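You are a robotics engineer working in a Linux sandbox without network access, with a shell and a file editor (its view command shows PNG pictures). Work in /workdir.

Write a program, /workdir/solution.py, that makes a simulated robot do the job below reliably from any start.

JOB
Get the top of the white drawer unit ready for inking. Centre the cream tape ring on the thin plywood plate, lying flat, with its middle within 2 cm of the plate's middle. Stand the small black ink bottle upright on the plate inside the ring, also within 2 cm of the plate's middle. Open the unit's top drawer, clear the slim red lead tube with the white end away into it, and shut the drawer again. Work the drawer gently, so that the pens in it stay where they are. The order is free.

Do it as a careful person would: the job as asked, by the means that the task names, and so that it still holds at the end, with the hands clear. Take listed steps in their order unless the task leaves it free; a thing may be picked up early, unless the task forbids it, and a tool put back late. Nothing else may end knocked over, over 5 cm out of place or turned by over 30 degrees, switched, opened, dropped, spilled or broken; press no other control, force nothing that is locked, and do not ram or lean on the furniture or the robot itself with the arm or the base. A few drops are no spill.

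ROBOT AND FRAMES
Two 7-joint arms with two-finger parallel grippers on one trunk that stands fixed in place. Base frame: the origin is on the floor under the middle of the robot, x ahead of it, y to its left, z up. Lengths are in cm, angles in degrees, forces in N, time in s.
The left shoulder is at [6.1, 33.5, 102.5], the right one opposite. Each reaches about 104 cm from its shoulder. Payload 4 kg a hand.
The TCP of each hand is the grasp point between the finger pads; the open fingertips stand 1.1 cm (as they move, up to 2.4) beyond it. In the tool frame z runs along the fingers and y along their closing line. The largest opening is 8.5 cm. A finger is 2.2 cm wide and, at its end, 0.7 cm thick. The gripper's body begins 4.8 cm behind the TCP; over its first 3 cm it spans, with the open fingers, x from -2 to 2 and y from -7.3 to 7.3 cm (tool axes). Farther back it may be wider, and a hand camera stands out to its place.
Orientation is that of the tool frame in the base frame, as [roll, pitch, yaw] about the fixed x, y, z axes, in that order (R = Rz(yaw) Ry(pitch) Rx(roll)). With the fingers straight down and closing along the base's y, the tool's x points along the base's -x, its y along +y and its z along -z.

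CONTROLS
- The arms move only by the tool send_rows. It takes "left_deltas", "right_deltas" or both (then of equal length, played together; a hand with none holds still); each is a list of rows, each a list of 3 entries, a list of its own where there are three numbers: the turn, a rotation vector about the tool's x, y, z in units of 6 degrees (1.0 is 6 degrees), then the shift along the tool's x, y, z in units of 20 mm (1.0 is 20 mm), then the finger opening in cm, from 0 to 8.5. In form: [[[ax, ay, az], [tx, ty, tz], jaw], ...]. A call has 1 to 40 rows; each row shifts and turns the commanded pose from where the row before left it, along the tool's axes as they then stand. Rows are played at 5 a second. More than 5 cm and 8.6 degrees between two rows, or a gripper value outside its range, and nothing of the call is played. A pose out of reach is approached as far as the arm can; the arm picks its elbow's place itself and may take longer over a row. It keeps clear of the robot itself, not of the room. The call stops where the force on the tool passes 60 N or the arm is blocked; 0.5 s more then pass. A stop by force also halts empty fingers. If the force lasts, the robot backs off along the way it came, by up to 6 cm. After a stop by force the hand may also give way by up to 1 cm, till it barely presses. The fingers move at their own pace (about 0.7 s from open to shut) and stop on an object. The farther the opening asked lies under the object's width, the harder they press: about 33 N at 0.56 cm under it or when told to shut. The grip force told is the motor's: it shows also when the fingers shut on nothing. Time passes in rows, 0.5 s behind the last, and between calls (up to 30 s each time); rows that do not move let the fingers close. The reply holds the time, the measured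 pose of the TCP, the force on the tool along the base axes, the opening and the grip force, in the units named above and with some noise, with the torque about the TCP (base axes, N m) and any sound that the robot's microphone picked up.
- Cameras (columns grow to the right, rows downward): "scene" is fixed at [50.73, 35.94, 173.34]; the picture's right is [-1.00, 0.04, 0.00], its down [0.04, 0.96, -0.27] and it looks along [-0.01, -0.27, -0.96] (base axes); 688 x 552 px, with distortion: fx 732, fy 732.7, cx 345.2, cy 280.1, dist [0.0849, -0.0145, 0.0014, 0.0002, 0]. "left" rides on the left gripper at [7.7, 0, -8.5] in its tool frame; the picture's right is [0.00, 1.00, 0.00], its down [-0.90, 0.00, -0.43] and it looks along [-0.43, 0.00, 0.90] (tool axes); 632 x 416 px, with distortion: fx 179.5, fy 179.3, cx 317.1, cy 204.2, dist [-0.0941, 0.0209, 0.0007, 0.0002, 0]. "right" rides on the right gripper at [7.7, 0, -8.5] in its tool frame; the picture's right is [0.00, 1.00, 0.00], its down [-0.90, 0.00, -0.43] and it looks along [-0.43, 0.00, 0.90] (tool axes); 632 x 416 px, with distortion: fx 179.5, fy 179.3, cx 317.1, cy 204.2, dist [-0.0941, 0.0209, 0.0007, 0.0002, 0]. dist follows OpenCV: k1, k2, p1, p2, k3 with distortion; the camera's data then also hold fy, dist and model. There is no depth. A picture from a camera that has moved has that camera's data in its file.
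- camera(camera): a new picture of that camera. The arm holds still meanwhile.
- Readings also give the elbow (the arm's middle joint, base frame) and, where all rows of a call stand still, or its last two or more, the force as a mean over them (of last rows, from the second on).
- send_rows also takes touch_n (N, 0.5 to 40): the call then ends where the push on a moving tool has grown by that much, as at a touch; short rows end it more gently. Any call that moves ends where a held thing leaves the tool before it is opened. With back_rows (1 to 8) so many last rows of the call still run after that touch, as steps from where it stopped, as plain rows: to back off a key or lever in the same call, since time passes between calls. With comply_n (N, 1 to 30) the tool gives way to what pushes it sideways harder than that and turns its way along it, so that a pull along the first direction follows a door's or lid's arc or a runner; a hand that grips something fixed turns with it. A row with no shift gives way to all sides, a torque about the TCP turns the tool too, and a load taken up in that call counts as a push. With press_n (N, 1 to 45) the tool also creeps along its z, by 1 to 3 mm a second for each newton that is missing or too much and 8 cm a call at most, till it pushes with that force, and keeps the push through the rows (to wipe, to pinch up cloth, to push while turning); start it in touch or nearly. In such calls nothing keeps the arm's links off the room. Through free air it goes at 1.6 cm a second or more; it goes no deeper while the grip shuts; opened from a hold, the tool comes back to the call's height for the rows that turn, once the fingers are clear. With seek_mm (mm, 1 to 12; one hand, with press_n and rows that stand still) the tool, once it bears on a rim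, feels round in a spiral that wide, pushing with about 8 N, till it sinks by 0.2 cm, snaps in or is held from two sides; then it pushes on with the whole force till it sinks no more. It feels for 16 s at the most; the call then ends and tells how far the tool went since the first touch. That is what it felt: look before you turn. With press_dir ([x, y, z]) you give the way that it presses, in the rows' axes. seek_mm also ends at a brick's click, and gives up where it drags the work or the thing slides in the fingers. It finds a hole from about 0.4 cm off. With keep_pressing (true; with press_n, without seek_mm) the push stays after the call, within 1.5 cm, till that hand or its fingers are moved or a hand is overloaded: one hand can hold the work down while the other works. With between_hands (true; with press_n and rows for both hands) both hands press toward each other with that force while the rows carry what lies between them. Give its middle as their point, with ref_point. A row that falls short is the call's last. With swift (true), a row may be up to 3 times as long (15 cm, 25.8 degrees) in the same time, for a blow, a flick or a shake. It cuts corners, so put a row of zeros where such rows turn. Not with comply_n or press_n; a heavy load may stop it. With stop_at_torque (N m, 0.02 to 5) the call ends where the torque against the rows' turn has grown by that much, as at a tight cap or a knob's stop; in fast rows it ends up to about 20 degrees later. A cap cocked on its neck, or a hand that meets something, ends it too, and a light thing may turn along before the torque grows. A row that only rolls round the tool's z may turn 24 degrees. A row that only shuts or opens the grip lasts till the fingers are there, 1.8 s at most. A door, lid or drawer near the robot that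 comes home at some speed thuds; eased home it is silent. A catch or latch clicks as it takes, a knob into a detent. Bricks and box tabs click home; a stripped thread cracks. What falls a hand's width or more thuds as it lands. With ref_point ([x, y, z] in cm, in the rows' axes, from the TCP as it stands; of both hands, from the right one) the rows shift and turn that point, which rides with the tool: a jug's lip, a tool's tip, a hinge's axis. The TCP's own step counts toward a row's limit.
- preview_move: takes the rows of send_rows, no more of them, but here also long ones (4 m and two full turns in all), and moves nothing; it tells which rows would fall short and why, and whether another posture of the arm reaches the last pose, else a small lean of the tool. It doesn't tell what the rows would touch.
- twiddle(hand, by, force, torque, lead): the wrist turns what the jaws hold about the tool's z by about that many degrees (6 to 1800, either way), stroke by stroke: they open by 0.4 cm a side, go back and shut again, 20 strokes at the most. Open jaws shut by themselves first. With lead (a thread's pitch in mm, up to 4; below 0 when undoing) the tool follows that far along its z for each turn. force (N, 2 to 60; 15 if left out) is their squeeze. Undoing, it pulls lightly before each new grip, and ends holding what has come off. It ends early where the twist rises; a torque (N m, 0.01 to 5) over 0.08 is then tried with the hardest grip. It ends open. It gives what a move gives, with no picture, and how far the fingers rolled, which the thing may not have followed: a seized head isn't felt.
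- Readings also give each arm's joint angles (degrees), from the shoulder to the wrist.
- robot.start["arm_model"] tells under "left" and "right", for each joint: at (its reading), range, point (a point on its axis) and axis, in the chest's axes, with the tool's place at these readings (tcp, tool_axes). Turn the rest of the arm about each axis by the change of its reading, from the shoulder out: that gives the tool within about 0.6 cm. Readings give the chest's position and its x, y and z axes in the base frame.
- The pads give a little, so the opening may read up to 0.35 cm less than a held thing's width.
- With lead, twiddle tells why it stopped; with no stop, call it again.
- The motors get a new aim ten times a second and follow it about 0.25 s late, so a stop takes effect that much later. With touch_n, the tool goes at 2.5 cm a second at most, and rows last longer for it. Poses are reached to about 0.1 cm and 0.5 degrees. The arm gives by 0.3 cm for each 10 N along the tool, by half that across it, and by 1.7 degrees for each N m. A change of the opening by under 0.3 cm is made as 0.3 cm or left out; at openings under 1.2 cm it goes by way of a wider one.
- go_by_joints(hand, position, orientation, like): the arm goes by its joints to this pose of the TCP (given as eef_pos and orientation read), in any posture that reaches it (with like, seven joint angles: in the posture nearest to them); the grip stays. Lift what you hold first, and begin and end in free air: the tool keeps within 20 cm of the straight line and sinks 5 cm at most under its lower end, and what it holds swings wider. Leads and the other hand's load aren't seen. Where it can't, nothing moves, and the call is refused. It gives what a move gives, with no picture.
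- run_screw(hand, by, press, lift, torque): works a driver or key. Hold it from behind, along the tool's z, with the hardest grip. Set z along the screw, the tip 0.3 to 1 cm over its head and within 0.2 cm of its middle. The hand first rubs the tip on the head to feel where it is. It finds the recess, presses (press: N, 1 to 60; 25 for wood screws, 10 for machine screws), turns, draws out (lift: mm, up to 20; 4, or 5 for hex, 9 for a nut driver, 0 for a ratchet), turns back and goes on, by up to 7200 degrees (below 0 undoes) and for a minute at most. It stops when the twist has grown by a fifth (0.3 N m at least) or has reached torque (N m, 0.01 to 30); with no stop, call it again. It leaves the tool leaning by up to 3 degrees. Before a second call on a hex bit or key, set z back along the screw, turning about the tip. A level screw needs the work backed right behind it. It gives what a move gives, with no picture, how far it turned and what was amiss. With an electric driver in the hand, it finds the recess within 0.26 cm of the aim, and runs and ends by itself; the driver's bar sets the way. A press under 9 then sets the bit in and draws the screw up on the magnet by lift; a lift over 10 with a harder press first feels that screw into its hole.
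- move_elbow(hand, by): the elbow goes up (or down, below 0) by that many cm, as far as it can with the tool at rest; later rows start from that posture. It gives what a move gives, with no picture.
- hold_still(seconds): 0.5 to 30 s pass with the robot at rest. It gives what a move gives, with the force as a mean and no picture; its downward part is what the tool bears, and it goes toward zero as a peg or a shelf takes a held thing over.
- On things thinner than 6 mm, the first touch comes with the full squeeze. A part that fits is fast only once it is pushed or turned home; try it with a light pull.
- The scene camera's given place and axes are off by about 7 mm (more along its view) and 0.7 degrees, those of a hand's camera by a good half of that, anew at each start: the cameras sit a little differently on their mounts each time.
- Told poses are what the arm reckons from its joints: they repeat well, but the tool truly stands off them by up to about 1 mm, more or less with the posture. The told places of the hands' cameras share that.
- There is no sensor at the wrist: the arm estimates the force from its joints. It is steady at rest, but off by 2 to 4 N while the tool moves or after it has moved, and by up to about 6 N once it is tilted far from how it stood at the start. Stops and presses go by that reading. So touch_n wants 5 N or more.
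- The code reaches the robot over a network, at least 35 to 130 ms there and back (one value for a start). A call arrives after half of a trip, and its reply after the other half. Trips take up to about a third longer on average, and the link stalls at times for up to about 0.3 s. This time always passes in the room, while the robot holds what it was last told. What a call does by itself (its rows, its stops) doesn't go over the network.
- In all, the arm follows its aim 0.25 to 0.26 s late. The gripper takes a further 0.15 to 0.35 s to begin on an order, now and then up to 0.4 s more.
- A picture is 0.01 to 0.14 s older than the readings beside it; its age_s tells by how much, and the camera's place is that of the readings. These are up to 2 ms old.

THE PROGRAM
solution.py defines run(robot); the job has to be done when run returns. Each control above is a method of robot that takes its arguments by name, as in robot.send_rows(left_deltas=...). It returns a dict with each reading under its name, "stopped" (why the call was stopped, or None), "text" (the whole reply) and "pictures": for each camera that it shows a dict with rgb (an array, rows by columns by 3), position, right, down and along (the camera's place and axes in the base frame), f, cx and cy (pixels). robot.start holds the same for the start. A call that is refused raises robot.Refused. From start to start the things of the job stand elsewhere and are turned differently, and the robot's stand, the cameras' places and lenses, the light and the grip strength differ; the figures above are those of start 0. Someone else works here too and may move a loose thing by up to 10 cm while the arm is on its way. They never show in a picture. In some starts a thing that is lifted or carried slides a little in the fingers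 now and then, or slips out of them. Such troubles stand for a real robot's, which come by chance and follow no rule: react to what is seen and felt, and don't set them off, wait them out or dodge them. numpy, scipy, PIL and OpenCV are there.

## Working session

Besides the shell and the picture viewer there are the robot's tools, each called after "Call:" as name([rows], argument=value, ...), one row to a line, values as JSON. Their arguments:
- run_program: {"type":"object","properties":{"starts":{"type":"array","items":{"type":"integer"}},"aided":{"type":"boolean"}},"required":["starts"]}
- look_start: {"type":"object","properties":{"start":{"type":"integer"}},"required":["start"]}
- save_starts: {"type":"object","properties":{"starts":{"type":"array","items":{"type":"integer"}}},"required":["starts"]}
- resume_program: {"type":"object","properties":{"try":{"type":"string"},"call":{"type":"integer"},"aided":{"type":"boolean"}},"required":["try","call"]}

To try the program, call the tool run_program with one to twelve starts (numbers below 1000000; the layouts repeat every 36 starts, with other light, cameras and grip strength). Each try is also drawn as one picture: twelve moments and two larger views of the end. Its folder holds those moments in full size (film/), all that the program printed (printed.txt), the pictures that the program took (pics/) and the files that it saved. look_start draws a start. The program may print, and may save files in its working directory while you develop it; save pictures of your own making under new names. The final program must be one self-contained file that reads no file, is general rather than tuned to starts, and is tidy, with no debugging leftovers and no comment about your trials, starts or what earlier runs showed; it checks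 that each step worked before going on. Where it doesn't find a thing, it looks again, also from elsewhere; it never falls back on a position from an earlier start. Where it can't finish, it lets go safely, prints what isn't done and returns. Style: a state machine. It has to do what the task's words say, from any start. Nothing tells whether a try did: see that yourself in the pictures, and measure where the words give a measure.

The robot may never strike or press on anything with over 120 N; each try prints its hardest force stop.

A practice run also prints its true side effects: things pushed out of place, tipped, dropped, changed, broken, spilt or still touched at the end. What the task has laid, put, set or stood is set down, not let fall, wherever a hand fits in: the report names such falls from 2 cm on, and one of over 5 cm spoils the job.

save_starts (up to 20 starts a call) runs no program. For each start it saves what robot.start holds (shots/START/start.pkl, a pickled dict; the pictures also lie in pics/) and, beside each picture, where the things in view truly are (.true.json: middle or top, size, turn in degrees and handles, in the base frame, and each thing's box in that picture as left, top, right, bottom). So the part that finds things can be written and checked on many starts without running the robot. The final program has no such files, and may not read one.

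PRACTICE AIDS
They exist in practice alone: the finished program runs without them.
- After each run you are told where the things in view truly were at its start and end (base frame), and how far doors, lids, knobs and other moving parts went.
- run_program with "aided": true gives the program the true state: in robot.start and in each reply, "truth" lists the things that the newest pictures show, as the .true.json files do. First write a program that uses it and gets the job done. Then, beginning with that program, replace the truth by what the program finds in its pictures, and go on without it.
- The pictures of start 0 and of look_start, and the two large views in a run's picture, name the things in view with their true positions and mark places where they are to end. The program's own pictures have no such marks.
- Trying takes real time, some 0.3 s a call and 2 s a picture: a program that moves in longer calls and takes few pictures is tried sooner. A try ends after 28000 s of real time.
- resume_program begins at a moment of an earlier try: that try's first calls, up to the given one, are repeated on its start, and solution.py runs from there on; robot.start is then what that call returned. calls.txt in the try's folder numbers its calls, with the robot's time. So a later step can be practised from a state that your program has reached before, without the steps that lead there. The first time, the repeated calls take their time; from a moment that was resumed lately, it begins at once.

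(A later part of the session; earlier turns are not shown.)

Call:
run_program(starts=[37,41,42,43,45,47,48,53,55,56,60,66], aided=true)

```text
start 37: the program ran to its end; ended at 247 s after 124 calls; force stops 0; side effects: none; picture: runs/010_start37/film.png
truly, at the start (base frame, cm): drafting tape middle [30.8, 77.0, 71.3], turned 0.0 degrees; plywood blank middle [28.0, 77.0, 70.2], turned 90.0 degrees; ink bottle middle [45.0, 62.0, 73.3], turned 0.0 degrees; white unit top drawer middle [33.0, 70.3, 61.0], slid to 0.6 (shut 0.0, open 38.0); lead tube middle [32.7, 57.6, 70.4], turned -18.0 degrees; ink bottle cap middle [45.0, 62.0, 76.2], turned 0.0 degrees; brochure middle [-10.4, 76.8, 71.2], turned 0.0 degrees
truly, at the end (base frame, cm): drafting tape middle [28.1, 77.1, 71.3], turned 2.0 degrees; plywood blank middle [28.0, 77.0, 70.2], turned 90.0 degrees; ink bottle middle [27.9, 77.1, 73.7], turned 26.0 degrees; white unit top drawer middle [33.0, 70.9, 61.0], slid to 0.0 (shut 0.0, open 38.0)
truly, parts that move: white unit top drawer slides from 0 (shut) to 380 (open) mm: 6 at the start, -0 to 218.3 on the way, 0 at the end; spring clip jaw turns from 0 (shut) to 24 (open) degrees: -0 at the start, -0 to -0 on the way, -0 at the end; spring clip jaw turns from 0 (shut) to 24 (open) degrees: -0 at the start, -0 to -0 on the way, -0 at the end; folded drafting arm protractor head turns from -45 (shut) to 45 (open) degrees: -0 at the start, -0 to -0 on the way, -0 at the end; spring clip jaw turns from 0 (shut) to 24 (open) degrees: -0 at the start, -0 to -0 on the way, -0 at the end; white unit second drawer slides from 0 (shut) to 380 (open) mm: 30 at the start, 30 to 30 on the way, 30 at the end; spring clip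 jaw turns from 0 (shut) to 24 (open) degrees: -0 at the start, -0 to -0 on the way, -0 at the end; white unit third drawer slides from 0 (shut) to 380 (open) mm: 0 at the start, 0 to 0 on the way, 0 at the end
STOW_TUBE: the tube does not come down
STAND_BOTTLE: no arm has a clear way to do it
The job is done.

start 41: the program ran to its end; ended at 397 s after 211 calls; force stops 0; side effects: none; picture: runs/010_start41/film.png
truly, at the start (base frame, cm): drafting tape middle [92.0, -0.8, 71.3], turned -90.0 degrees; plywood blank middle [92.0, 2.0, 70.2], turned 0.0 degrees; ink bottle middle [77.0, -15.0, 73.3], turned -90.0 degrees; white unit top drawer middle [85.3, -3.0, 61.0], slid to 0.6 (shut 0.0, open 38.0); lead tube middle [75.7, 7.5, 70.4], turned -167.0 degrees; folded drafting arm protractor head middle [68.2, -38.5, 76.6], turned to -0.0 degrees (shut -45.0, open 45.0); ink bottle cap middle [77.0, -15.0, 76.2], turned -90.0 degrees; folded drafting arm middle [87.9, -38.0, 75.3], turned -103.0 degrees; casement catalogue middle [68.1, -65.4, 85.8], turned -91.0 degrees; stair catalogue middle [67.6, -66.2, 86.0], turned -91.0 degrees; stove catalogue middle [67.8, -69.7, 85.8], turned -91.0 degrees; rural architecture book middle [67.4, -71.0, 86.0], turned -91.0 degrees; magazine file middle [66.8, -69.7, 86.2], turned -91.0 degrees
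truly, at the end (base frame, cm): drafting tape middle [92.0, -0.7, 71.3], turned -91.0 degrees; plywood blank middle [92.0, 2.0, 70.2], turned 0.0 degrees; ink bottle middle [77.0, -15.0, 73.3], turned -90.0 degrees; white unit top drawer middle [85.9, -3.0, 61.0], slid to 0.0 (shut 0.0, open 38.0); lead tube middle [78.0, -9.6, 59.2], turned 180.0 degrees; ink bottle cap middle [77.0, -15.0, 76.2], turned -90.0 degrees; spring clip jaw middle [67.4, -0.3, 48.4], turned to -0.0 degrees (shut 0.0, open 24.0); spring clip jaw middle [67.3, -7.8, 48.4], turned to -0.0 degrees (shut 0.0, open 24.0); folded drafting arm protractor head middle [68.2, -38.5, 76.6], turned to -0.0 degrees (shut -45.0, open 45.0); spring clip jaw middle [67.3, 7.6, 48.4], turned to -0.0 degrees (shut 0.0, open 24.0); white unit second drawer middle [83.1, -3.0, 49.9], slid to 3.0 (shut 0.0, open 38.0)
truly, parts that move: white unit top drawer slides from 0 (shut) to 380 (open) mm: 6 at the start, -0 to 219.4 on the way, 0 at the end; folded drafting arm protractor head turns from -45 (shut) to 45 (open) degrees: -0 at the start, -0 to -0 on the way, -0 at the end; spring clip jaw turns from 0 (shut) to 24 (open) degrees: -0 at the start, -0 to -0 on the way, -0 at the end; spring clip jaw turns from 0 (shut) to 24 (open) degrees: -0 at the start, -0 to -0 on the way, -0 at the end; spring clip jaw turns from 0 (shut) to 24 (open) degrees: -0 at the start, -0 to -0 on the way, -0 at the end; white unit second drawer slides from 0 (shut) to 380 (open) mm: 30 at the start, 30 to 30 on the way, 30 at the end; white unit third drawer slides from 0 (shut) to 380 (open) mm: 0 at the start, 0 to 0 on the way, 0 at the end; spring clip jaw turns from 0 (shut) to 24 (open) degrees: -0 at the start,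 -0 to -0 on the way, -0 at the end
STOW_TUBE: the right hand was stopped: stopped in row 8 (right hand): the held thing left the tool; the commanded pose is now the measured one
CENTRE_RING: the ring is not in the fingers
CENTRE_RING: the ring is not seen from close by
CENTRE_RING: the ring is not seen from close by
CENTRE_RING: the ring is not seen from close by
CENTRE_RING: the ring is not seen from close by
CENTRE_RING: the ring is not seen from close by
Not done: the tape ring is not centred on the plate; the ink bottle does not stand in the ring; the drawer is not shut.

start 42: the program ran to its end; ended at 316 s after 155 calls; force stops 0; side effects: none; picture: runs/010_start42/film.png
truly, at the start (base frame, cm): drafting tape middle [72.7, 36.3, 71.3], turned -45.0 degrees; plywood blank middle [70.7, 38.2, 70.2], turned 45.0 degrees; ink bottle middle [72.1, 15.6, 73.3], turned -45.0 degrees; white unit top drawer middle [69.5, 29.9, 61.0], slid to 0.6 (shut 0.0, open 38.0); lead tube middle [58.7, 21.4, 70.4], turned -128.0 degrees; brochure middle [43.4, 65.2, 71.2], turned -45.0 degrees; ink bottle cap middle [72.1, 15.6, 76.2], turned -45.0 degrees; folded drafting arm protractor head middle [82.5, -7.2, 76.6], turned to -0.0 degrees (shut -45.0, open 45.0); brochure middle [59.7, 81.9, 71.2], turned -47.0 degrees
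truly, at the end (base frame, cm): drafting tape middle [70.7, 38.3, 71.3], turned -43.0 degrees; plywood blank middle [70.7, 38.2, 70.2], turned 45.0 degrees; ink bottle middle [70.8, 38.2, 73.7], turned -25.0 degrees; white unit top drawer middle [69.9, 30.4, 61.0], slid to 0.0 (shut 0.0, open 38.0)
truly, parts that move: white unit top drawer slides from 0 (shut) to 380 (open) mm: 6 at the start, -0 to 219.3 on the way, 0 at the end; folded drafting arm protractor head turns from -45 (shut) to 45 (open) degrees: -0 at the start, -0 to -0 on the way, -0 at the end; spring clip jaw turns from 0 (shut) to 24 (open) degrees: -0 at the start, -0 to -0 on the way, -0 at the end; spring clip jaw turns from 0 (shut) to 24 (open) degrees: -0 at the start, -0 to -0 on the way, -0 at the end; spring clip jaw turns from 0 (shut) to 24 (open) degrees: -0 at the start, -0 to -0 on the way, -0 at the end; white unit second drawer slides from 0 (shut) to 380 (open) mm: 30 at the start, 30 to 30 on the way, 30 at the end; white unit third drawer slides from 0 (shut) to 380 (open) mm: 0 at the start, 0 to 0 on the way, 0 at the end; spring clip jaw turns from 0 (shut) to 24 (open) degrees: -0 at the start, -0 to -0 on the way, -0 at the end
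The job is done.

start 43: the program ran to its end; ended at 372 s after 203 calls; force stops 0; side effects: none; picture: runs/010_start43/film.png
truly, at the start (base frame, cm): drafting tape middle [72.7, 29.2, 71.3], turned -45.0 degrees; plywood blank middle [70.7, 31.1, 70.2], turned 45.0 degrees; ink bottle middle [72.1, 8.5, 73.3], turned -45.0 degrees; white unit top drawer middle [69.5, 22.9, 61.0], slid to 0.6 (shut 0.0, open 38.0); lead tube middle [55.1, 21.8, 70.4], turned -90.0 degrees; ink bottle cap middle [72.1, 8.5, 76.2], turned -45.0 degrees; folded drafting arm protractor head middle [82.5, -14.3, 76.6], turned to -0.0 degrees (shut -45.0, open 45.0); brochure middle [43.4, 58.1, 71.2], turned -45.0 degrees
truly, at the end (base frame, cm): drafting tape middle [70.7, 31.4, 71.3], turned -43.0 degrees; plywood blank middle [70.7, 31.1, 70.2], turned 45.0 degrees; ink bottle middle [70.7, 31.4, 73.7], turned -37.0 degrees; white unit top drawer middle [69.9, 23.3, 61.0], slid to 0.0 (shut 0.0, open 38.0); lead tube middle [67.6, 11.7, 59.2], turned -135.0 degrees; folded drafting arm protractor head middle [82.5, -14.3, 76.6], turned to -0.0 degrees (shut -45.0, open 45.0); spring clip jaw middle [60.1, 6.8, 48.4], turned to -0.0 degrees (shut 0.0, open 24.0); folded drafting arm middle [96.1, 0.0, 75.3], turned -58.0 degrees; spring clip jaw middle [55.0, 12.1, 48.4], turned to -0.0 degrees (shut 0.0, open 24.0); ink bottle cap middle [70.7, 31.4, 76.6], turned -37.0 degrees; spring clip jaw middle [49.2, 17.7, 48.4], turned to -0.0 degrees (shut 0.0, open 24.0)
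truly, parts that move: white unit top drawer slides from 0 (shut) to 380 (open) mm: 6 at the start, -0 to 220.4 on the way, 0 at the end; folded drafting arm protractor head turns from -45 (shut) to 45 (open) degrees: -0 at the start, -0 to -0 on the way, -0 at the end; spring clip jaw turns from 0 (shut) to 24 (open) degrees: -0 at the start, -0 to -0 on the way, -0 at the end; spring clip jaw turns from 0 (shut) to 24 (open) degrees: -0 at the start, -0 to -0 on the way, -0 at the end; spring clip jaw turns from 0 (shut) to 24 (open) degrees: -0 at the start, -0 to -0 on the way, -0 at the end; white unit second drawer slides from 0 (shut) to 380 (open) mm: 30 at the start, 30 to 30 on the way, 30 at the end; white unit third drawer slides from 0 (shut) to 380 (open) mm: 0 at the start, 0 to 0 on the way, 0 at the end; spring clip jaw turns from 0 (shut) to 24 (open) degrees: -0 at the start, -0 to -0 on the way, -0 at the end
STAND_BOTTLE: the right hand was stopped: stopped in row 4 (right hand): the held thing left the tool; the commanded pose is now the measured one
SHUT_DRAWER: the handle is not in the fingers
SHUT_DRAWER: the handle is not in the fingers
Not done: the drawer is not shut.

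start 45: the program ran to its end; ended at 202 s after 105 calls; force stops 0; side effects: none; picture: runs/010_start45/film.png
truly, at the start (base frame, cm): drafting tape middle [79.7, 22.1, 71.3], turned -45.0 degrees; plywood blank middle [77.8, 24.0, 70.2], turned 45.0 degrees; ink bottle middle [79.2, 1.4, 73.3], turned -45.0 degrees; white unit top drawer middle [76.6, 15.8, 61.0], slid to 0.6 (shut 0.0, open 38.0); lead tube middle [67.2, 12.4, 70.4], turned 26.0 degrees; ink bottle cap middle [79.2, 1.4, 76.2], turned -45.0 degrees; folded drafting arm protractor head middle [89.6, -21.4, 76.6], turned to -0.0 degrees (shut -45.0, open 45.0); brochure middle [50.5, 51.0, 71.2], turned -45.0 degrees
truly, at the end (base frame, cm): drafting tape middle [77.9, 24.0, 71.3], turned -43.0 degrees; plywood blank middle [77.8, 24.0, 70.2], turned 45.0 degrees; ink bottle middle [77.6, 23.8, 73.7], turned -32.0 degrees; white unit top drawer middle [77.0, 16.2, 61.0], slid to -0.0 (shut 0.0, open 38.0); lead tube middle [75.7, 5.8, 59.2], turned 45.0 degrees; brochure middle [50.5, 51.0, 71.2], turned -45.0 degrees
truly, parts that move: white unit top drawer slides from 0 (shut) to 380 (open) mm: 6 at the start, -0 to 223.4 on the way, -0 at the end; folded drafting arm protractor head turns from -45 (shut) to 45 (open) degrees: -0 at the start, -0 to -0 on the way, -0 at the end; spring clip jaw turns from 0 (shut) to 24 (open) degrees: -0 at the start, -0 to -0 on the way, -0 at the end; spring clip jaw turns from 0 (shut) to 24 (open) degrees: -0 at the start, -0 to -0 on the way, -0 at the end; white unit second drawer slides from 0 (shut) to 380 (open) mm: 30 at the start, 30 to 30 on the way, 30 at the end; spring clip jaw turns from 0 (shut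) to 24 (open) degrees: -0 at the start, -0 to -0 on the way, -0 at the end; white unit third drawer slides from 0 (shut) to 380 (open) mm: 0 at the start, 0 to 0 on the way, 0 at the end; spring clip jaw turns from 0 (shut) to 24 (open) degrees: -0 at the start, -0 to -0 on the way, -0 at the end
The job is done.

start 47: the program ran to its end; ended at 327 s after 169 calls; force stops 0; side effects: none; picture: runs/010_start47/film.png
truly, at the start (base frame, cm): drafting tape middle [72.7, 29.2, 71.3], turned -45.0 degrees; plywood blank middle [70.7, 31.1, 70.2], turned 45.0 degrees; ink bottle middle [72.1, 8.5, 73.3], turned -45.0 degrees; white unit top drawer middle [69.5, 22.9, 61.0], slid to 0.6 (shut 0.0, open 38.0); lead tube middle [61.4, 13.7, 70.4], turned 153.0 degrees; folded drafting arm protractor head middle [82.5, -14.3, 76.6], turned to -0.0 degrees (shut -45.0, open 45.0); ink bottle cap middle [72.1, 8.5, 76.2], turned -45.0 degrees
truly, at the end (base frame, cm): drafting tape middle [70.7, 31.2, 71.3], turned -43.0 degrees; plywood blank middle [70.7, 31.1, 70.2], turned 45.0 degrees; ink bottle middle [70.9, 31.3, 73.7], turned -26.0 degrees; white unit top drawer middle [69.9, 23.3, 61.0], slid to 0.0 (shut 0.0, open 38.0)
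truly, parts that move: white unit top drawer slides from 0 (shut) to 380 (open) mm: 6 at the start, -0 to 216.9 on the way, 0 at the end; folded drafting arm protractor head turns from -45 (shut) to 45 (open) degrees: -0 at the start, -0 to -0 on the way, -0 at the end; spring clip jaw turns from 0 (shut) to 24 (open) degrees: -0 at the start, -0 to -0 on the way, -0 at the end; spring clip jaw turns from 0 (shut) to 24 (open) degrees: -0 at the start, -0 to -0 on the way, -0 at the end; spring clip jaw turns from 0 (shut) to 24 (open) degrees: -0 at the start, -0 to -0 on the way, -0 at the end; spring clip jaw turns from 0 (shut) to 24 (open) degrees: -0 at the start, -0 to -0 on the way, -0 at the end; white unit second drawer slides from 0 (shut) to 380 (open) mm: 30 at the start, 30 to 30 on the way, 30 at the end; white unit third drawer slides from 0 (shut) to 380 (open) mm: 0 at the start, 0 to 0 on the way, 0 at the end
The job is done.

start 48: the program ran to its end; ended at 389 s after 199 calls; force stops 0; side effects: none; picture: runs/010_start48/film.png
truly, at the start (base frame, cm): drafting tape middle [76.2, 25.6, 71.3], turned -45.0 degrees; plywood blank middle [74.2, 27.6, 70.2], turned 45.0 degrees; ink bottle middle [75.7, 4.9, 73.3], turned -45.0 degrees; white unit top drawer middle [73.1, 19.3, 61.0], slid to 0.6 (shut 0.0, open 38.0); lead tube middle [55.4, 19.7, 70.4], turned 167.0 degrees; ink bottle cap middle [75.7, 4.9, 76.2], turned -45.0 degrees; folded drafting arm protractor head middle [86.0, -17.9, 76.6], turned to -0.0 degrees (shut -45.0, open 45.0); brochure middle [46.9, 54.6, 71.2], turned -45.0 degrees
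truly, at the end (base frame, cm): drafting tape middle [74.3, 27.6, 71.3], turned -44.0 degrees; plywood blank middle [74.2, 27.6, 70.2], turned 45.0 degrees; ink bottle middle [74.3, 27.5, 73.7], turned -28.0 degrees; white unit top drawer middle [73.5, 19.7, 61.0], slid to 0.0 (shut 0.0, open 38.0); spring clip jaw middle [58.5, 8.6, 48.4], turned to -0.0 degrees (shut 0.0, open 24.0); ink bottle cap middle [74.3, 27.5, 76.6], turned -28.0 degrees; spring clip jaw middle [63.7, 3.2, 48.4], turned to -0.0 degrees (shut 0.0, open 24.0); folded drafting arm protractor head middle [86.0, -17.9, 76.6], turned to -0.0 degrees (shut -45.0, open 45.0); spring clip jaw middle [52.8, 14.1, 48.4], turned to -0.0 degrees (shut 0.0, open 24.0); drawing stencil middle [63.6, 16.6, 47.3], turned -45.0 degrees
truly, parts that move: white unit top drawer slides from 0 (shut) to 380 (open) mm: 6 at the start, -0 to 219.8 on the way, 0 at the end; folded drafting arm protractor head turns from -45 (shut) to 45 (open) degrees: -0 at the start, -0 to -0 on the way, -0 at the end; spring clip jaw turns from 0 (shut) to 24 (open) degrees: -0 at the start, -0 to -0 on the way, -0 at the end; spring clip jaw turns from 0 (shut) to 24 (open) degrees: -0 at the start, -0 to -0 on the way, -0 at the end; spring clip jaw turns from 0 (shut) to 24 (open) degrees: -0 at the start, -0 to -0 on the way, -0 at the end; white unit second drawer slides from 0 (shut) to 380 (open) mm: 30 at the start, 30 to 30 on the way, 30 at the end; white unit third drawer slides from 0 (shut) to 380 (open) mm: 0 at the start, 0 to 0 on the way, 0 at the end; spring clip jaw turns from 0 (shut) to 24 (open) degrees: -0 at the start, -0 to -0 on the way, -0 at the end
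STOW_TUBE: the left arm did not arrive: None
Not done: the drawer is not shut.

start 53: the program ran to its end; ended at 371 s after 183 calls; force stops 0; side effects: none; picture: runs/010_start53/film.png
truly, at the start (base frame, cm): drafting tape middle [87.0, 4.2, 71.3], turned -90.0 degrees; plywood blank middle [87.0, 7.0, 70.2], turned 0.0 degrees; ink bottle middle [72.0, -10.0, 73.3], turned -90.0 degrees; white unit top drawer middle [80.3, 2.0, 61.0], slid to 0.6 (shut 0.0, open 38.0); lead tube middle [68.4, 12.3, 70.4], turned 33.0 degrees; folded drafting arm protractor head middle [63.2, -33.5, 76.6], turned to -0.0 degrees (shut -45.0, open 45.0); ink bottle cap middle [72.0, -10.0, 76.2], turned -90.0 degrees; folded drafting arm middle [82.9, -33.0, 75.3], turned -103.0 degrees; casement catalogue middle [63.1, -60.4, 85.8], turned -91.0 degrees; stair catalogue middle [62.6, -61.2, 86.0], turned -91.0 degrees; brochure middle [86.8, 45.4, 71.2], turned -90.0 degrees; stove catalogue middle [62.8, -64.7, 85.8], turned -91.0 degrees
truly, at the end (base frame, cm): drafting tape middle [87.1, 6.9, 71.3], turned -88.0 degrees; plywood blank middle [87.0, 7.0, 70.2], turned 0.0 degrees; ink bottle middle [87.2, 6.8, 73.7], turned -75.0 degrees; white unit top drawer middle [80.9, 2.0, 61.0], slid to 0.0 (shut 0.0, open 38.0)
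truly, parts that move: white unit top drawer slides from 0 (shut) to 380 (open) mm: 6 at the start, -0 to 219.7 on the way, 0 at the end; folded drafting arm protractor head turns from -45 (shut) to 45 (open) degrees: -0 at the start, -0 to -0 on the way, -0 at the end; spring clip jaw turns from 0 (shut) to 24 (open) degrees: -0 at the start, -0 to -0 on the way, -0 at the end; spring clip jaw turns from 0 (shut) to 24 (open) degrees: -0 at the start, -0 to -0 on the way, -0 at the end; spring clip jaw turns from 0 (shut) to 24 (open) degrees: -0 at the start, -0 to -0 on the way, -0 at the end; white unit second drawer slides from 0 (shut) to 380 (open) mm: 30 at the start, 30 to 30 on the way, 30 at the end; white unit third drawer slides from 0 (shut) to 380 (open) mm: 0 at the start, 0 to 0 on the way, 0 at the end; spring clip jaw turns from 0 (shut) to 24 (open) degrees: -0 at the start, -0 to -0 on the way, -0 at the end
The job is done.

start 55: the program ran to its end; ended at 216 s after 111 calls; force stops 0; side effects: none; picture: runs/010_start55/film.png
truly, at the start (base frame, cm): drafting tape middle [72.7, 22.1, 71.3], turned -45.0 degrees; plywood blank middle [70.7, 24.1, 70.2], turned 45.0 degrees; ink bottle middle [72.1, 1.4, 73.3], turned -45.0 degrees; white unit top drawer middle [69.5, 15.8, 61.0], slid to 0.6 (shut 0.0, open 38.0); lead tube middle [64.5, 2.7, 70.4], turned 40.0 degrees; ink bottle cap middle [72.1, 1.4, 76.2], turned -45.0 degrees; folded drafting arm protractor head middle [82.5, -21.4, 76.6], turned to -0.0 degrees (shut -45.0, open 45.0); brochure middle [43.4, 51.0, 71.2], turned -45.0 degrees
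truly, at the end (base frame, cm): drafting tape middle [70.9, 24.1, 71.3], turned -43.0 degrees; plywood blank middle [70.7, 24.1, 70.2], turned 45.0 degrees; ink bottle middle [70.9, 24.1, 73.7], turned -31.0 degrees; white unit top drawer middle [69.9, 16.2, 61.0], slid to 0.0 (shut 0.0, open 38.0); lead tube middle [68.6, 5.6, 59.2], turned 45.0 degrees; folded drafting arm protractor head middle [82.5, -21.4, 76.6], turned to -0.0 degrees (shut -45.0, open 45.0)
truly, parts that move: white unit top drawer slides from 0 (shut) to 380 (open) mm: 6 at the start, -0 to 218.8 on the way, 0 at the end; folded drafting arm protractor head turns from -45 (shut) to 45 (open) degrees: -0 at the start, -0 to -0 on the way, -0 at the end; spring clip jaw turns from 0 (shut) to 24 (open) degrees: -0 at the start, -0 to -0 on the way, -0 at the end; spring clip jaw turns from 0 (shut) to 24 (open) degrees: -0 at the start, -0 to -0 on the way, -0 at the end; spring clip jaw turns from 0 (shut) to 24 (open) degrees: -0 at the start, -0 to -0 on the way, -0 at the end; white unit second drawer slides from 0 (shut) to 380 (open) mm: 30 at the start, 30 to 30 on the way, 30 at the end; white unit third drawer slides from 0 (shut) to 380 (open) mm: 0 at the start, 0 to 0 on the way, 0 at the end; spring clip jaw turns from 0 (shut) to 24 (open) degrees: -0 at the start, -0 to -0 on the way, -0 at the end
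The job is done.

start 56: the program ran to its end; ended at 317 s after 153 calls; force stops 0; side effects: none; picture: runs/010_start56/film.png
truly, at the start (base frame, cm): drafting tape middle [69.1, 25.6, 71.3], turned -45.0 degrees; plywood blank middle [67.2, 27.6, 70.2], turned 45.0 degrees; ink bottle middle [68.6, 5.0, 73.3], turned -45.0 degrees; white unit top drawer middle [66.0, 19.3, 61.0], slid to 0.6 (shut 0.0, open 38.0); lead tube middle [60.3, 7.0, 70.4], turned -38.0 degrees; ink bottle cap middle [68.6, 5.0, 76.2], turned -45.0 degrees; folded drafting arm protractor head middle [79.0, -17.8, 76.6], turned to -0.0 degrees (shut -45.0, open 45.0); brochure middle [39.8, 54.6, 71.2], turned -45.0 degrees; folded drafting arm middle [92.6, -3.5, 75.3], turned -58.0 degrees
truly, at the end (base frame, cm): drafting tape middle [67.2, 27.7, 71.3], turned -43.0 degrees; plywood blank middle [67.2, 27.6, 70.2], turned 45.0 degrees; ink bottle middle [67.2, 27.6, 73.7], turned -25.0 degrees; white unit top drawer middle [66.4, 19.8, 61.0], slid to -0.0 (shut 0.0, open 38.0)
truly, parts that move: white unit top drawer slides from 0 (shut) to 380 (open) mm: 6 at the start, -0 to 219 on the way, -0 at the end; folded drafting arm protractor head turns from -45 (shut) to 45 (open) degrees: -0 at the start, -0 to -0 on the way, -0 at the end; spring clip jaw turns from 0 (shut) to 24 (open) degrees: -0 at the start, -0 to -0 on the way, -0 at the end; spring clip jaw turns from 0 (shut) to 24 (open) degrees: -0 at the start, -0 to -0 on the way, -0 at the end; spring clip jaw turns from 0 (shut) to 24 (open) degrees: -0 at the start, -0 to -0 on the way, -0 at the end; white unit second drawer slides from 0 (shut) to 380 (open) mm: 30 at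 the start, 30 to 30 on the way, 30 at the end; white unit third drawer slides from 0 (shut) to 380 (open) mm: 0 at the start, 0 to 0 on the way, 0 at the end; spring clip jaw turns from 0 (shut) to 24 (open) degrees: -0 at the start, -0 to -0 on the way, -0 at the end
The job is done.

start 60: the program ran to its end; ended at 349 s after 194 calls; force stops 0; side effects: none; picture: runs/010_start60/film.png
truly, at the start (base frame, cm): drafting tape middle [72.7, 29.2, 71.3], turned -45.0 degrees; plywood blank middle [70.7, 31.1, 70.2], turned 45.0 degrees; ink bottle middle [72.1, 8.5, 73.3], turned -45.0 degrees; white unit top drawer middle [69.5, 22.8, 61.0], slid to 0.6 (shut 0.0, open 38.0); lead tube middle [60.0, 15.7, 70.4], turned 123.0 degrees; ink bottle cap middle [72.1, 8.5, 76.2], turned -45.0 degrees; folded drafting arm protractor head middle [82.5, -14.3, 76.6], turned to -0.0 degrees (shut -45.0, open 45.0); brochure middle [43.4, 58.1, 71.2], turned -45.0 degrees
truly, at the end (base frame, cm): drafting tape middle [70.7, 31.2, 71.3], turned -43.0 degrees; plywood blank middle [70.7, 31.1, 70.2], turned 45.0 degrees; ink bottle middle [70.9, 31.4, 73.7], turned -28.0 degrees; white unit top drawer middle [69.9, 23.3, 61.0], slid to 0.0 (shut 0.0, open 38.0); spring clip jaw middle [55.0, 12.1, 48.4], turned to -0.0 degrees (shut 0.0, open 24.0); spring clip jaw middle [60.1, 6.7, 48.4], turned to -0.0 degrees (shut 0.0, open 24.0); folded drafting arm protractor head middle [82.5, -14.3, 76.6], turned to -0.0 degrees (shut -45.0, open 45.0); ink bottle cap middle [70.9, 31.4, 76.6], turned -28.0 degrees; spring clip jaw middle [49.3, 17.6, 48.4], turned to -0.0 degrees (shut 0.0, open 24.0)
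truly, parts that move: white unit top drawer slides from 0 (shut) to 380 (open) mm: 6 at the start, -0 to 217.1 on the way, 0 at the end; folded drafting arm protractor head turns from -45 (shut) to 45 (open) degrees: -0 at the start, -0 to -0 on the way, -0 at the end; spring clip jaw turns from 0 (shut) to 24 (open) degrees: -0 at the start, -0 to -0 on the way, -0 at the end; spring clip jaw turns from 0 (shut) to 24 (open) degrees: -0 at the start, -0 to -0 on the way, -0 at the end; spring clip jaw turns from 0 (shut) to 24 (open) degrees: -0 at the start, -0 to -0 on the way, -0 at the end; white unit second drawer slides from 0 (shut) to 380 (open) mm: 30 at the start, 30 to 30 on the way, 30 at the end; white unit third drawer slides from 0 (shut) to 380 (open) mm: 0 at the start, 0 to 0 on the way, 0 at the end; spring clip jaw turns from 0 (shut) to 24 (open) degrees: -0 at the start, -0 to -0 on the way, -0 at the end
STOW_TUBE: the left hand was stopped: stopped in row 6 (left hand): the held thing left the tool; the commanded pose is now the measured one
Not done: the drawer is not shut.

start 66: the program ran to its end; ended at 325 s after 179 calls; force stops 0; side effects: none; picture: runs/010_start66/film.png
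truly, at the start (base frame, cm): drafting tape middle [87.0, -5.8, 71.3], turned -90.0 degrees; plywood blank middle [87.0, -3.0, 70.2], turned 0.0 degrees; ink bottle middle [72.0, -20.0, 73.3], turned -90.0 degrees; white unit top drawer middle [80.3, -8.0, 61.0], slid to 0.6 (shut 0.0, open 38.0); lead tube middle [70.1, -5.1, 70.4], turned -10.0 degrees; folded drafting arm protractor head middle [63.2, -43.5, 76.6], turned to -0.0 degrees (shut -45.0, open 45.0); ink bottle cap middle [72.0, -20.0, 76.2], turned -90.0 degrees; folded drafting arm middle [82.9, -43.0, 75.3], turned -103.0 degrees; casement catalogue middle [63.1, -70.4, 85.8], turned -91.0 degrees; stair catalogue middle [62.6, -71.2, 86.0], turned -91.0 degrees
truly, at the end (base frame, cm): drafting tape middle [87.0, -3.0, 71.3], turned -91.0 degrees; plywood blank middle [87.0, -3.0, 70.2], turned 0.0 degrees; ink bottle middle [87.0, -3.0, 73.7], turned -80.0 degrees; white unit top drawer middle [80.9, -8.0, 61.0], slid to 0.0 (shut 0.0, open 38.0); lead tube middle [72.2, -14.5, 59.2], turned 0.0 degrees; spring clip jaw middle [62.4, -5.3, 48.4], turned to -0.0 degrees (shut 0.0, open 24.0); spring clip jaw middle [62.3, -12.8, 48.4], turned to -0.0 degrees (shut 0.0, open 24.0); ink bottle cap middle [87.0, -3.0, 76.6], turned -80.0 degrees; folded drafting arm protractor head middle [63.2, -43.5, 76.6], turned to -0.0 degrees (shut -45.0, open 45.0); spring clip jaw middle [62.3, 2.6, 48.4], turned to -0.0 degrees (shut 0.0, open 24.0); white unit second drawer middle [78.1, -8.0, 49.9], slid to 3.0 (shut 0.0, open 38.0)
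truly, parts that move: white unit top drawer slides from 0 (shut) to 380 (open) mm: 6 at the start, -0 to 220.5 on the way, 0 at the end; folded drafting arm protractor head turns from -45 (shut) to 45 (open) degrees: -0 at the start, -0 to -0 on the way, -0 at the end; spring clip jaw turns from 0 (shut) to 24 (open) degrees: -0 at the start, -0 to -0 on the way, -0 at the end; spring clip jaw turns from 0 (shut) to 24 (open) degrees: -0 at the start, -0 to -0 on the way, -0 at the end; spring clip jaw turns from 0 (shut) to 24 (open) degrees: -0 at the start, -0 to -0 on the way, -0 at the end; white unit second drawer slides from 0 (shut) to 380 (open) mm: 30 at the start, 30 to 30 on the way, 30 at the end; white unit third drawer slides from 0 (shut) to 380 (open) mm: 0 at the start, 0 to 0 on the way, 0 at the end; spring clip jaw turns from 0 (shut) to 24 (open) degrees: -0 at the start, -0 to -0 on the way, -0 at the end
Not done: the drawer is not shut.
```

```bash
cd /workdir; grep -v " hop " runs/010_start41/log.txt | cut -c1-220 | head -150
```

```text
== FIND_UNIT
== SURVEY
  plan right [0, 55] cost 2.1 q [16, 63, -57, 119, 122, 88, -140] cpu 0.0
  look 1 r [-13, 0, 97] tr 0.0 H (0.60)  pl(27.2,5.0) e0.09 ri(27.0,2.3) e0.26 bo(12.2,-12.2) e0.23 tu(12.1,10.8,13) e0.50!! | pl 0.85/1.0 ri 0.85/1.0 bo 0.55/0.9 tu 0.95/1.0 cpu0.8
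  plan right [60, 18] cost 3.0 q [-10, 81, -99, 45, 83, 87, 23] cpu 0.0
  look 2 r [14, -8, 99] tr 0.0 - (0.60)  pl(27.1,4.9) e0.12 ri(27.1,2.1) e0.15 bo(12.3,-12.0) e0.13 tu(11.5,10.6,13) e0.12 | pl 0.91/1.0 ri 0.71/1.0 bo 0.77/1.0 tu 1.10/1.0 cpu0.6
== OPEN_DRAWER
  plan right [36, -90, 0] cost 2.7 q [11, 75, -48, 103, 121, 64, -38] cpu 0.4
  look 3 r [-12, 8, 75] tr 0.0 H (0.60)  pl*(27.1,4.9) e0.12 ri*(27.1,2.1) e0.15 bo*(12.3,-12.0) e0.13 tu*(11.5,10.6,13) e0.12 |  cpu0.1
    t35 r 2  [-6.89, -0.03, 67.54] F [1.3, 1.2, 1.5] gap 2.85 0.1  
    t36 r 1  [-6.1, 0.04, 66.26] F [1.0, -0.8, 1.9] gap 2.85 0.2  
    t36 r 1  [-5.7, -0.05, 65.93] F [1.5, -1.4, 2.0] gap 2.85 0.1  
    t39 r 8 {'touch_n': 9} [-3.45, 0.08, 62.65] F [2.3, -0.5, 1.0] gap 2.85 0.0  
    t40 r 2  [-3.74, 0.08, 62.4] F [-1.2, -1.0, 0.6] gap 0.9 44.6  
    t52 r 41 {'touch_n': 16} [-25.2, 0.11, 62.41] F [5.1, 1.4, -2.3] gap 0.9 45.4  
    t54 r 2  [-25.19, 0.11, 62.42] F [1.6, -0.6, 0.5] gap 2.81 0.1  
    t56 r 6  [-28.61, -0.14, 66.89] F [2.5, -0.7, 0.6] gap 2.81 0.1  
  look 4 r [-34, 8, 74] tr 21.46 H (21.94)  pl*(27.1,4.9) e0.12 ri*(27.1,2.1) e0.15 bo*(12.3,-12.0) e0.13 tu*(11.5,10.6,13) e0.12 |  cpu0.1
== STOW_TUBE
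  plan right [0, 33] cost 0.8 q [20, 66, -71, 127, 101, 88, -146] cpu 0.0
    t62 r 2  [-27.4, -0.02, 79.4] F [1.2, -0.3, 0.6] gap 8.5 0.0  
  look 5 r [-25, 0, 92] tr 21.46 H (21.94)  pl*(27.1,4.9) e0.12 ri*(27.1,2.1) e0.15 bo*(12.3,-12.0) e0.13 tu*(11.5,10.6,13) e0.11 | pl 0.10/0.0 ri 0.10/0.0 bo 0.10/0.0 tu 0.34/0.3 cpu0.4
  spots [(0.0, [-9.7, -6.5]), (0.11, [-9.7, -5.0]), (0.15, [-11.2, -6.5]), (0.15, [-8.2, -6.5]), (0.26, [-11.2, -5.0])]
  plan right [0, 22, 0, 0, [-8.2, -6.5], 0, False] cost 2.7 q [14, 83, -86, 48, 99, 77, -51] cpu 0.3
  look 6 r [12, 10, 93] tr 21.46 - (21.94)  pl(27.2,5.0) e0.06 ri(27.3,2.3) e0.16 bo(12.3,-12.2) e0.27 tu(11.7,10.7,13) e0.19 | pl 0.89/1.0 ri 1.01/1.0 bo 0.88/0.6 tu 1.09/1.0 cpu0.6
    t71 r 2  [7.61, 9.64, 81.13] F [1.2, -2.9, -0.4] gap 4.52 0.1  
    t72 r 3  [9.42, 10.2, 76.96] F [1.0, -0.2, 1.3] gap 4.52 0.1  
  look 7 r [14, 11, 89] tr 21.46 - (21.94)  pl(27.3,5.0) e0.09 ri(27.3,2.3) e0.15 bo(12.3,-12.2) e0.27 tu(11.7,10.7,13) e0.18 | pl 0.89/0.9 ri 0.88/1.0 bo 0.50/0.4 tu 1.09/1.0 cpu0.4
    t73 r 1  [9.49, 10.29, 76.53] F [0.3, -0.4, 1.2] gap 4.52 0.1  
    t76 r 9 {'touch_n': 9} [10.97, 10.47, 72.73] F [1.4, -0.6, 0.5] gap 4.52 0.2  
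    t77 r 2  [11.01, 10.48, 72.76] F [1.7, -1.0, 0.2] gap 1.6 35.9  
    t78 r 2  [10.92, 10.6, 74.55] F [0.9, -1.4, -0.1] gap 1.6 35.9  
    t80 r 18  [9.46, 3.81, 74.59] F [0.2, -0.5, 0.1] gap 0.66 0.0 stopped in row 8 (right hand): the held thing left the tool; the commanded  
STOW_TUBE: the right hand was stopped: stopped in row 8 (right hand): the held thing left the tool; the commanded pose is now the measured one
== RECOVER
    t82 r 2  [9.49, 3.78, 74.61] F [0.4, -0.7, 0.5] gap 3.47 0.0  
    t85 r 11 {'touch_n': 15} [6.75, 3.39, 81.08] F [1.8, -0.5, 0.9] gap 3.47 0.1  
  look 8 r [11, 4, 93] tr 21.46 - (21.94)  pl(27.3,5.0) e0.09 ri(27.3,2.3) e0.15 bo(12.2,-12.1) e0.20 tu(10.9,7.3,11) e0.12 | pl 0.95/1.0 ri 1.04/1.0 bo 0.79/0.7 tu 1.00/0.7 cpu0.4
== SURVEY
  plan right [0, 33] cost 1.2 q [20, 66, -71, 127, 101, 88, -146] cpu 0.0
    t93 r 2  [-27.45, -0.02, 79.34] F [1.3, -0.7, 0.7] gap 8.5 0.1  
  look 9 r [-25, 0, 92] tr 21.46 H (21.94)  pl*(27.3,5.0) e0.10 ri*(27.3,2.3) e0.15 bo*(12.2,-12.1) e0.20 tu*(10.9,7.3,11) e0.12 | pl 0.10/0.0 ri 0.14/0.7 bo 0.10/0.0 tu 0.43/0.4 cpu0.4
  plan right [0, 55] cost 0.3 q [16, 63, -57, 119, 122, 87, -139] cpu 0.0
  look 10 r [-13, 0, 97] tr 21.46 - (21.94)  pl(27.3,5.0) e0.10 ri(27.3,2.3) e0.16 bo(12.2,-12.1) e0.20 tu(10.9,7.3,11) e0.12 | pl 0.86/1.0 ri 0.95/1.0 bo 0.84/0.9 tu 1.07/1.0 cpu0.6
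== STOW_TUBE
  plan right [0, 33] cost 0.5 q [20, 66, -71, 127, 101, 88, -146] cpu 0.0
  look 11 r [-25, 0, 91] tr 21.46 H (21.94)  pl*(27.3,5.0) e0.10 ri*(27.3,2.3) e0.16 bo*(12.2,-12.1) e0.20 tu*(10.9,7.3,11) e0.12 | pl 0.10/0.0 ri 0.10/0.0 bo 0.10/0.0 tu 0.43/0.3 cpu0.3
  spots [(0.0, [-9.7, -6.5]), (0.09, [-9.7, -5.0]), (0.15, [-11.2, -6.5]), (0.15, [-8.2, -6.5]), (0.24, [-11.2, -5.0])]
  plan right [0, 22, 0, 0, [-8.2, -6.5], 0, False] cost 2.5 q [10, 83, -87, 56, 100, 79, -56] cpu 0.4
  look 12 r [11, 7, 93] tr 21.46 - (21.94)  pl(27.3,5.0) e0.10 ri(27.3,2.3) e0.16 bo(12.2,-12.1) e0.20 tu(11.0,7.3,11) e0.17 | pl 0.90/1.0 ri 1.04/1.0 bo 0.81/0.6 tu 1.09/1.0 cpu0.4
    t106 r 2  [6.93, 6.55, 81.17] F [0.9, -0.5, 0.2] gap 4.52 0.1  
    t107 r 3  [8.66, 6.96, 76.89] F [2.3, -0.6, 0.3] gap 4.52 0.0  
  look 13 r [13, 8, 88] tr 21.46 - (21.94)  pl(27.3,5.0) e0.10 ri(27.2,2.3) e0.15 bo(12.2,-12.1) e0.20 tu(11.0,7.4,10) e0.20 | pl 0.85/0.8 ri 0.92/1.0 bo 0.60/0.5 tu 1.09/1.0 cpu0.4
    t108 r 1  [8.88, 6.93, 76.47] F [1.3, -1.2, 1.3] gap 4.52 0.1  
    t111 r 8 {'touch_n': 9} [10.3, 7.29, 72.8] F [1.9, 0.5, 0.4] gap 4.52 0.1  
    t112 r 2  [10.3, 7.27, 72.78] F [1.9, 0.4, 0.4] gap 1.6 36.1  
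    t113 r 2  [10.34, 7.28, 74.65] F [1.3, -1.7, 0.0] gap 1.6 35.8  
    t117 r 15  [6.95, -6.53, 74.46] F [1.1, 0.2, 0.8] gap 1.6 36.2  
    t120 r 16  [-8.89, -6.43, 74.64] F [0.5, -1.4, 0.1] gap 1.6 36.1  
    t122 r 7  [-8.76, -6.48, 64.57] F [0.7, -1.2, 0.2] gap 1.6 36.5  
    t126 r 14 {'touch_n': 6} [-8.72, -6.51, 61.57] F [0.3, -0.4, 1.6] gap 1.6 36.3 stopped in row 14 (right hand): the force on the tool changed by as much as 
    t128 r 2  [-8.73, -6.51, 61.57] F [0.7, -0.3, 1.7] gap 3.16 0.0  
    t131 r 15  [-8.85, -6.48, 75.65] F [1.4, -1.7, -0.2] gap 3.16 0.1  
  look 14 r [-4, -7, 87] tr 21.46 - (21.94) stowed pl*(27.3,5.0) e0.10 ri*(27.2,2.3) e0.15 bo*(12.2,-12.1) e0.20 | pl 0.10/0.0 ri 0.14/0.5 bo 0.33/0.3 tu 0.03/0.5 cpu0.4
== SHUT_DRAWER
  plan right [36, -90, 0] cost 2.3 q [28, 83, -56, 126, 119, 92, -70] cpu 0.2
    t139 r 2  [-28.42, 0.04, 67.56] F [0.8, -0.8, 0.1] gap 8.46 0.1  
  look 15 r [-34, 8, 75] tr 21.46 H (21.94) stowed pl*(27.3,5.0) e0.10 ri*(27.2,2.3) e0.15 bo*(12.2,-12.1) e0.20 |  cpu0.2
    t141 r 2  [-28.42, 0.04, 67.56] F [0.9, -0.8, 0.1] gap 2.77 0.1  
    t142 r 1  [-27.48, -0.05, 66.25] F [2.2, -0.5, 1.2] gap 2.77 0.0  
    t142 r 1  [-27.24, 0.05, 65.86] F [1.4, -1.7, 2.0] gap 2.77 0.0  
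    t145 r 8 {'touch_n': 9} [-24.79, -0.03, 62.77] F [1.2, -0.3, 1.8] gap 2.77 0.2  
    t146 r 2  [-25.06, -0.07, 62.5] F [-1.0, -0.4, -0.4] gap 0.9 45.0  
    t156 r 38 {'touch_n': 16} [-4.71, -0.07, 62.48] F [-1.9, 1.4, -4.0] gap 0.9 45.3  
    t160 r 15 {'touch_n': 8} [-3.29, -0.1, 62.48] F [-3.8, -2.0, 0.9] gap 0.9 45.1 stopped in row 14 (right hand): the force on the tool changed by as much as 
    t161 r 5 {'touch_n': 8} [-3.28, -0.1, 62.48] F [-3.7, -2.1, 0.9] gap 0.9 44.7 stopped in row 5 (right hand): the force on the tool changed by as much as  
    t163 r 2  [-3.27, -0.11, 62.5] F [1.7, -1.0, 0.8] gap 2.81 0.1  
    t165 r 6  [-6.37, 0.03, 66.73] F [2.0, -0.4, 0.3] gap 2.81 0.1  
  look 16 r [-11, 8, 74] tr 0.0 H (-0.00) stowed pl*(27.3,5.0) e0.10 ri*(27.2,2.3) e0.15 bo*(12.2,-12.1) e0.20 |  cpu0.1
== CENTRE_RING
  plan right [0, 42, False] cost 2.4 q [3, 75, -50, 56, 84, 33, -46] cpu 0.1
    t172 r 2  [21.21, 0.02, 79.38] F [0.1, -0.1, 1.7] gap 8.5 0.0  
  look 17 r [22, 0, 92] tr 0.0 - (-0.00) stowed pl(27.2,5.0) e0.03 ri(27.2,2.3) e0.15 bo*(12.2,-12.1) e0.20 | pl 0.88/0.9 ri 0.56/1.0 bo 0.10/0.0 tu 0.03/0.6 cpu0.5
    t174 r 3  [24.0, 1.15, 75.97] F [0.2, -1.6, 1.2] gap 8.5 0.0  
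  look 18 r [24, 1, 88] tr 0.0 - (-0.00) stowed pl(27.3,5.0) e0.10 ri(27.2,2.3) e0.14 bo*(12.2,-12.1) e0.20 | pl 0.92/0.8 ri 0.77/1.0 bo 0.16/1.0 tu 0.03/0.5 cpu0.5
    t176 r 1  [24.29, 1.25, 75.64] F [0.2, -0.8, 2.6] gap 8.5 0.0  
    t178 r 9 {'touch_n': 9} [26.8, 2.22, 72.64] F [0.7, -1.1, 2.2] gap 8.5 0.0  
    t179 r 2  [26.85, 2.19, 72.64] F [-0.9, -1.8, 3.2] gap 6.75 8.2  
CENTRE_RING: the ring is not in the fingers
== RECOVER
    t181 r 2  [26.84, 2.2, 72.64] F [-0.7, -1.7, 2.9] gap 8.5 0.0  
    t184 r 11 {'touch_n': 15} [22.52, 0.47, 77.89] F [0.4, 0.1, 1.7] gap 8.5 0.0  
  look 19 r [23, 0, 90] tr 0.0 - (-0.00) stowed pl(27.3,5.0) e0.10 bo*(12.2,-12.1) e0.20 | pl 0.88/0.8 ri 0.47/1.0 bo 0.10/0.0 tu 0.02/0.5 cpu0.5
== SURVEY
  plan right [0, 55] cost 1.2 q [21, 56, -46, 119, 119, 77, -145] cpu 0.0
  look 20 r [-13, 0, 97] tr 3.4 H (-0.00) stowed pl(27.3,5.0) e0.10 bo(12.2,-12.1) e0.20 ri(27.3,2.5) e0.21 | pl 0.87/1.0 ri 0.87/1.0 bo 0.73/1.0 tu 0.02/0.2 cpu0.5
== SHUT_DRAWER
  plan right [62, -90, 0] cost 1.3 q [41, 82, -20, 111, 133, 85, -85] cpu 0.0
  look 21 r [-20, 8, 70] tr 0.0 H (-0.00) stowed pl*(27.3,5.0) e0.10 bo*(12.2,-12.1) e0.20 ri*(27.3,2.5) e0.21 |  cpu0.1
  plan right [62, -90, 0] cost 0.2 q [37, 82, -20, 108, 136, 82, -81] cpu 0.0
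  look 22 r [-17, 8, 70] tr 0.0 H (-0.00) stowed pl*(27.3,5.0) e0.10 bo*(12.2,-12.1) e0.20 ri*(27.3,2.5) e0.21 |  cpu0.1
    t199 r 2  [-9.1, 0.02, 65.07] F [0.8, -1.3, 2.6] gap 2.81 0.0  
    t200 r 1  [-7.67, -0.01, 64.48] F [0.1, -0.4, 3.1] gap 2.81 0.2  
    t200 r 1  [-7.27, 0.03, 64.05] F [0.9, -0.9, 2.0] gap 2.81 0.0  
    t203 r 8 {'touch_n': 9} [-3.81, -0.04, 62.26] F [1.0, -0.5, 2.8] gap 2.81 0.0  
    t204 r 2  [-3.81, -0.03, 62.27] F [1.6, -1.0, 2.9] gap 0.9 45.1  
    t206 r 7 {'touch_n': 8} [-3.81, -0.03, 62.27] F [0.9, -1.2, 3.2] gap 0.9 44.8 stopped in row 4 (right hand): the force on the tool changed by as much as  
    t207 r 2  [-3.81, -0.03, 62.27] F [1.3, -0.6, 2.9] gap 2.85 0.0  
    t209 r 5  [-8.17, 0.05, 64.62] F [2.2, -0.7, 0.5] gap 2.85 0.0  
  look 23 r [-16, 8, 69] tr 0.0 H (0.00) stowed pl*(27.3,5.0) e0.10 bo*(12.2,-12.1) e0.20 ri*(27.3,2.5) e0.21 |  cpu0.1
== CENTRE_RING
  plan right [0, 48, False] cost 2.6 q [-3, 80, -61, 64, 113, 36, -64] cpu 0.2
    t218 r 2  [20.61, -0.11, 78.71] F [0.5, -0.9, 2.6] gap 8.46 0.0  
  look 24 r [20, -1, 91] tr 0.0 - (0.00) stowed pl(27.3,5.0) e0.10 bo*(12.2,-12.1) e0.20 ri*(27.3,2.5) e0.21 | pl 0.82/0.9 ri 0.50/1.0 bo 0.10/0.0 tu 0.02/0.3 cpu0.5
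CENTRE_RING: the ring is not seen from close by
== RECOVER
    t222 r 11 {'touch_n': 15} [15.81, -1.89, 83.33] F [0.7, -1.0, 1.9] gap 8.46 0.0  
  look 25 r [15, -3, 96] tr 0.0 - (0.00) stowed pl(27.3,5.0) e0.10 bo*(12.2,-12.1) e0.20 ri(27.2,2.4) e0.12 | pl 0.88/1.0 ri 0.95/1.0 bo 0.13/0.4 tu 0.05/0.5 cpu0.4
== SURVEY
  plan right [0, 55] cost 0.8 q [21, 56, -46, 119, 119, 77, -145] cpu 0.0
  look 26 r [-13, 0, 97] tr 3.45 H (0.00) stowed pl(27.3,5.0) e0.10 bo(12.2,-12.1) e0.20 ri(27.2,2.4) e0.12 | pl 0.86/1.0 ri 0.97/1.0 bo 0.84/1.0 tu 0.04/0.5 cpu0.5
== SHUT_DRAWER
  plan right [62, -90, 0] cost 1.3 q [41, 82, -20, 111, 133, 85, -85] cpu 0.0
  look 27 r [-20, 8, 70] tr 0.0 H (0.00) stowed pl*(27.3,5.0) e0.10 bo*(12.2,-12.1) e0.20 ri*(27.2,2.4) e0.12 |  cpu0.1
  plan right [62, -90, 0] cost 0.2 q [37, 82, -20, 108, 136, 82, -81] cpu 0.0
  look 28 r [-17, 8, 70] tr 0.0 H (0.00) stowed pl*(27.3,5.0) e0.10 bo*(12.2,-12.1) e0.20 ri*(27.2,2.4) e0.12 |  cpu0.1
    t235 r 2  [-9.04, -0.02, 65.12] F [0.7, -0.1, 2.9] gap 2.85 0.1  
    t235 r 1  [-7.79, 0.02, 64.26] F [1.2, -1.1, 1.2] gap 2.85 0.1  
    t236 r 1  [-7.22, -0.04, 64.27] F [2.5, -0.6, 2.1] gap 2.85 0.1  
    t239 r 9 {'touch_n': 9} [-3.79, -0.04, 62.24] F [-1.0, -0.9, 0.5] gap 2.85 0.0  
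    t240 r 2  [-3.78, -0.04, 62.27] F [-0.3, -0.1, 2.1] gap 0.9 45.3  
    t242 r 7 {'touch_n': 8} [-3.78, -0.04, 62.27] F [-0.7, -0.4, 0.8] gap 0.9 45.0 stopped in row 5 (right hand): the force on the tool changed by as much as  
    t243 r 2  [-3.79, -0.04, 62.26] F [-1.3, -0.6, 0.9] gap 2.85 0.1  
    t245 r 5  [-8.19, 0.05, 64.61] F [1.6, -2.0, 0.5] gap 2.85 0.0  
  look 29 r [-16, 8, 69] tr 0.0 H (0.00) stowed pl*(27.3,5.0) e0.10 bo*(12.2,-12.1) e0.20 ri*(27.2,2.4) e0.12 |  cpu0.1
== CENTRE_RING
  plan right [0, 48, False] cost 2.6 q [-3, 80, -61, 65, 114, 36, -65] cpu 0.2
    t252 r 2  [20.58, -0.12, 78.65] F [1.0, 0.5, 0.6] gap 8.5 0.1  
  look 30 r [20, -1, 91] tr 0.0 - (0.00) stowed pl(27.3,5.0) e0.10 bo*(12.2,-12.1) e0.20 ri*(27.2,2.4) e0.12 | pl 0.82/0.9 ri 0.48/1.0 bo 0.10/0.0 tu 0.02/0.1 cpu0.5
CENTRE_RING: the ring is not seen from close by
== RECOVER
    t256 r 11 {'touch_n': 15} [15.75, -1.94, 83.31] F [0.2, -1.7, 2.0] gap 8.5 0.1  
  look 31 r [15, -3, 96] tr 0.0 - (0.00) stowed pl(27.3,5.0) e0.10 bo*(12.2,-12.1) e0.20 ri(27.2,2.4) e0.12 | pl 0.88/1.0 ri 0.97/1.0 bo 0.13/0.4 tu 0.06/0.5 cpu0.4
== SURVEY
  plan right [0, 55] cost 0.8 q [21, 56, -46, 119, 119, 77, -145] cpu 0.0
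  look 32 r [-13, 0, 97] tr 0.0 - (0.00) stowed pl(27.3,5.0) e0.10 bo(12.2,-12.1) e0.20 ri(27.2,2.4) e0.12 | pl 0.85/1.0 ri 0.97/1.0 bo 0.83/1.0 tu 0.02/0.2 cpu0.5
  plan right [60, 18] cost 3.0 q [-10, 73, -77, 46, 61, 77, 27] cpu 0.0
  look 33 r [14, -8, 99] tr 0.0 - (0.00) stowed pl(27.3,5.0) e0.10 bo(12.2,-12.1) e0.20 ri(27.2,2.4) e0.12 | pl 0.90/1.0 ri 0.76/1.0 bo 0.67/1.0 tu 0.02/0.3 cpu0.6
  plan right [0, 18] cost 0.8 q [-15, 72, -81, 87, 88, 76, -72] cpu 0.0
  look 34 r [5, -12, 95] tr 0.0 - (0.00) stowed pl(27.3,5.0) e0.10 bo(12.2,-12.1) e0.20 ri(27.2,2.4) e0.12 | pl 0.77/0.5 ri 0.65/0.4 bo 0.67/1.0 tu 0.10/0.6 cpu0.4
```

```bash
cd /workdir/dev; time python mkviews.py 010; ls /tmp/views_*| wc -l
```

```text
28
real	0m27.117s
user	0m46.438s
sys	0m0.743s
```

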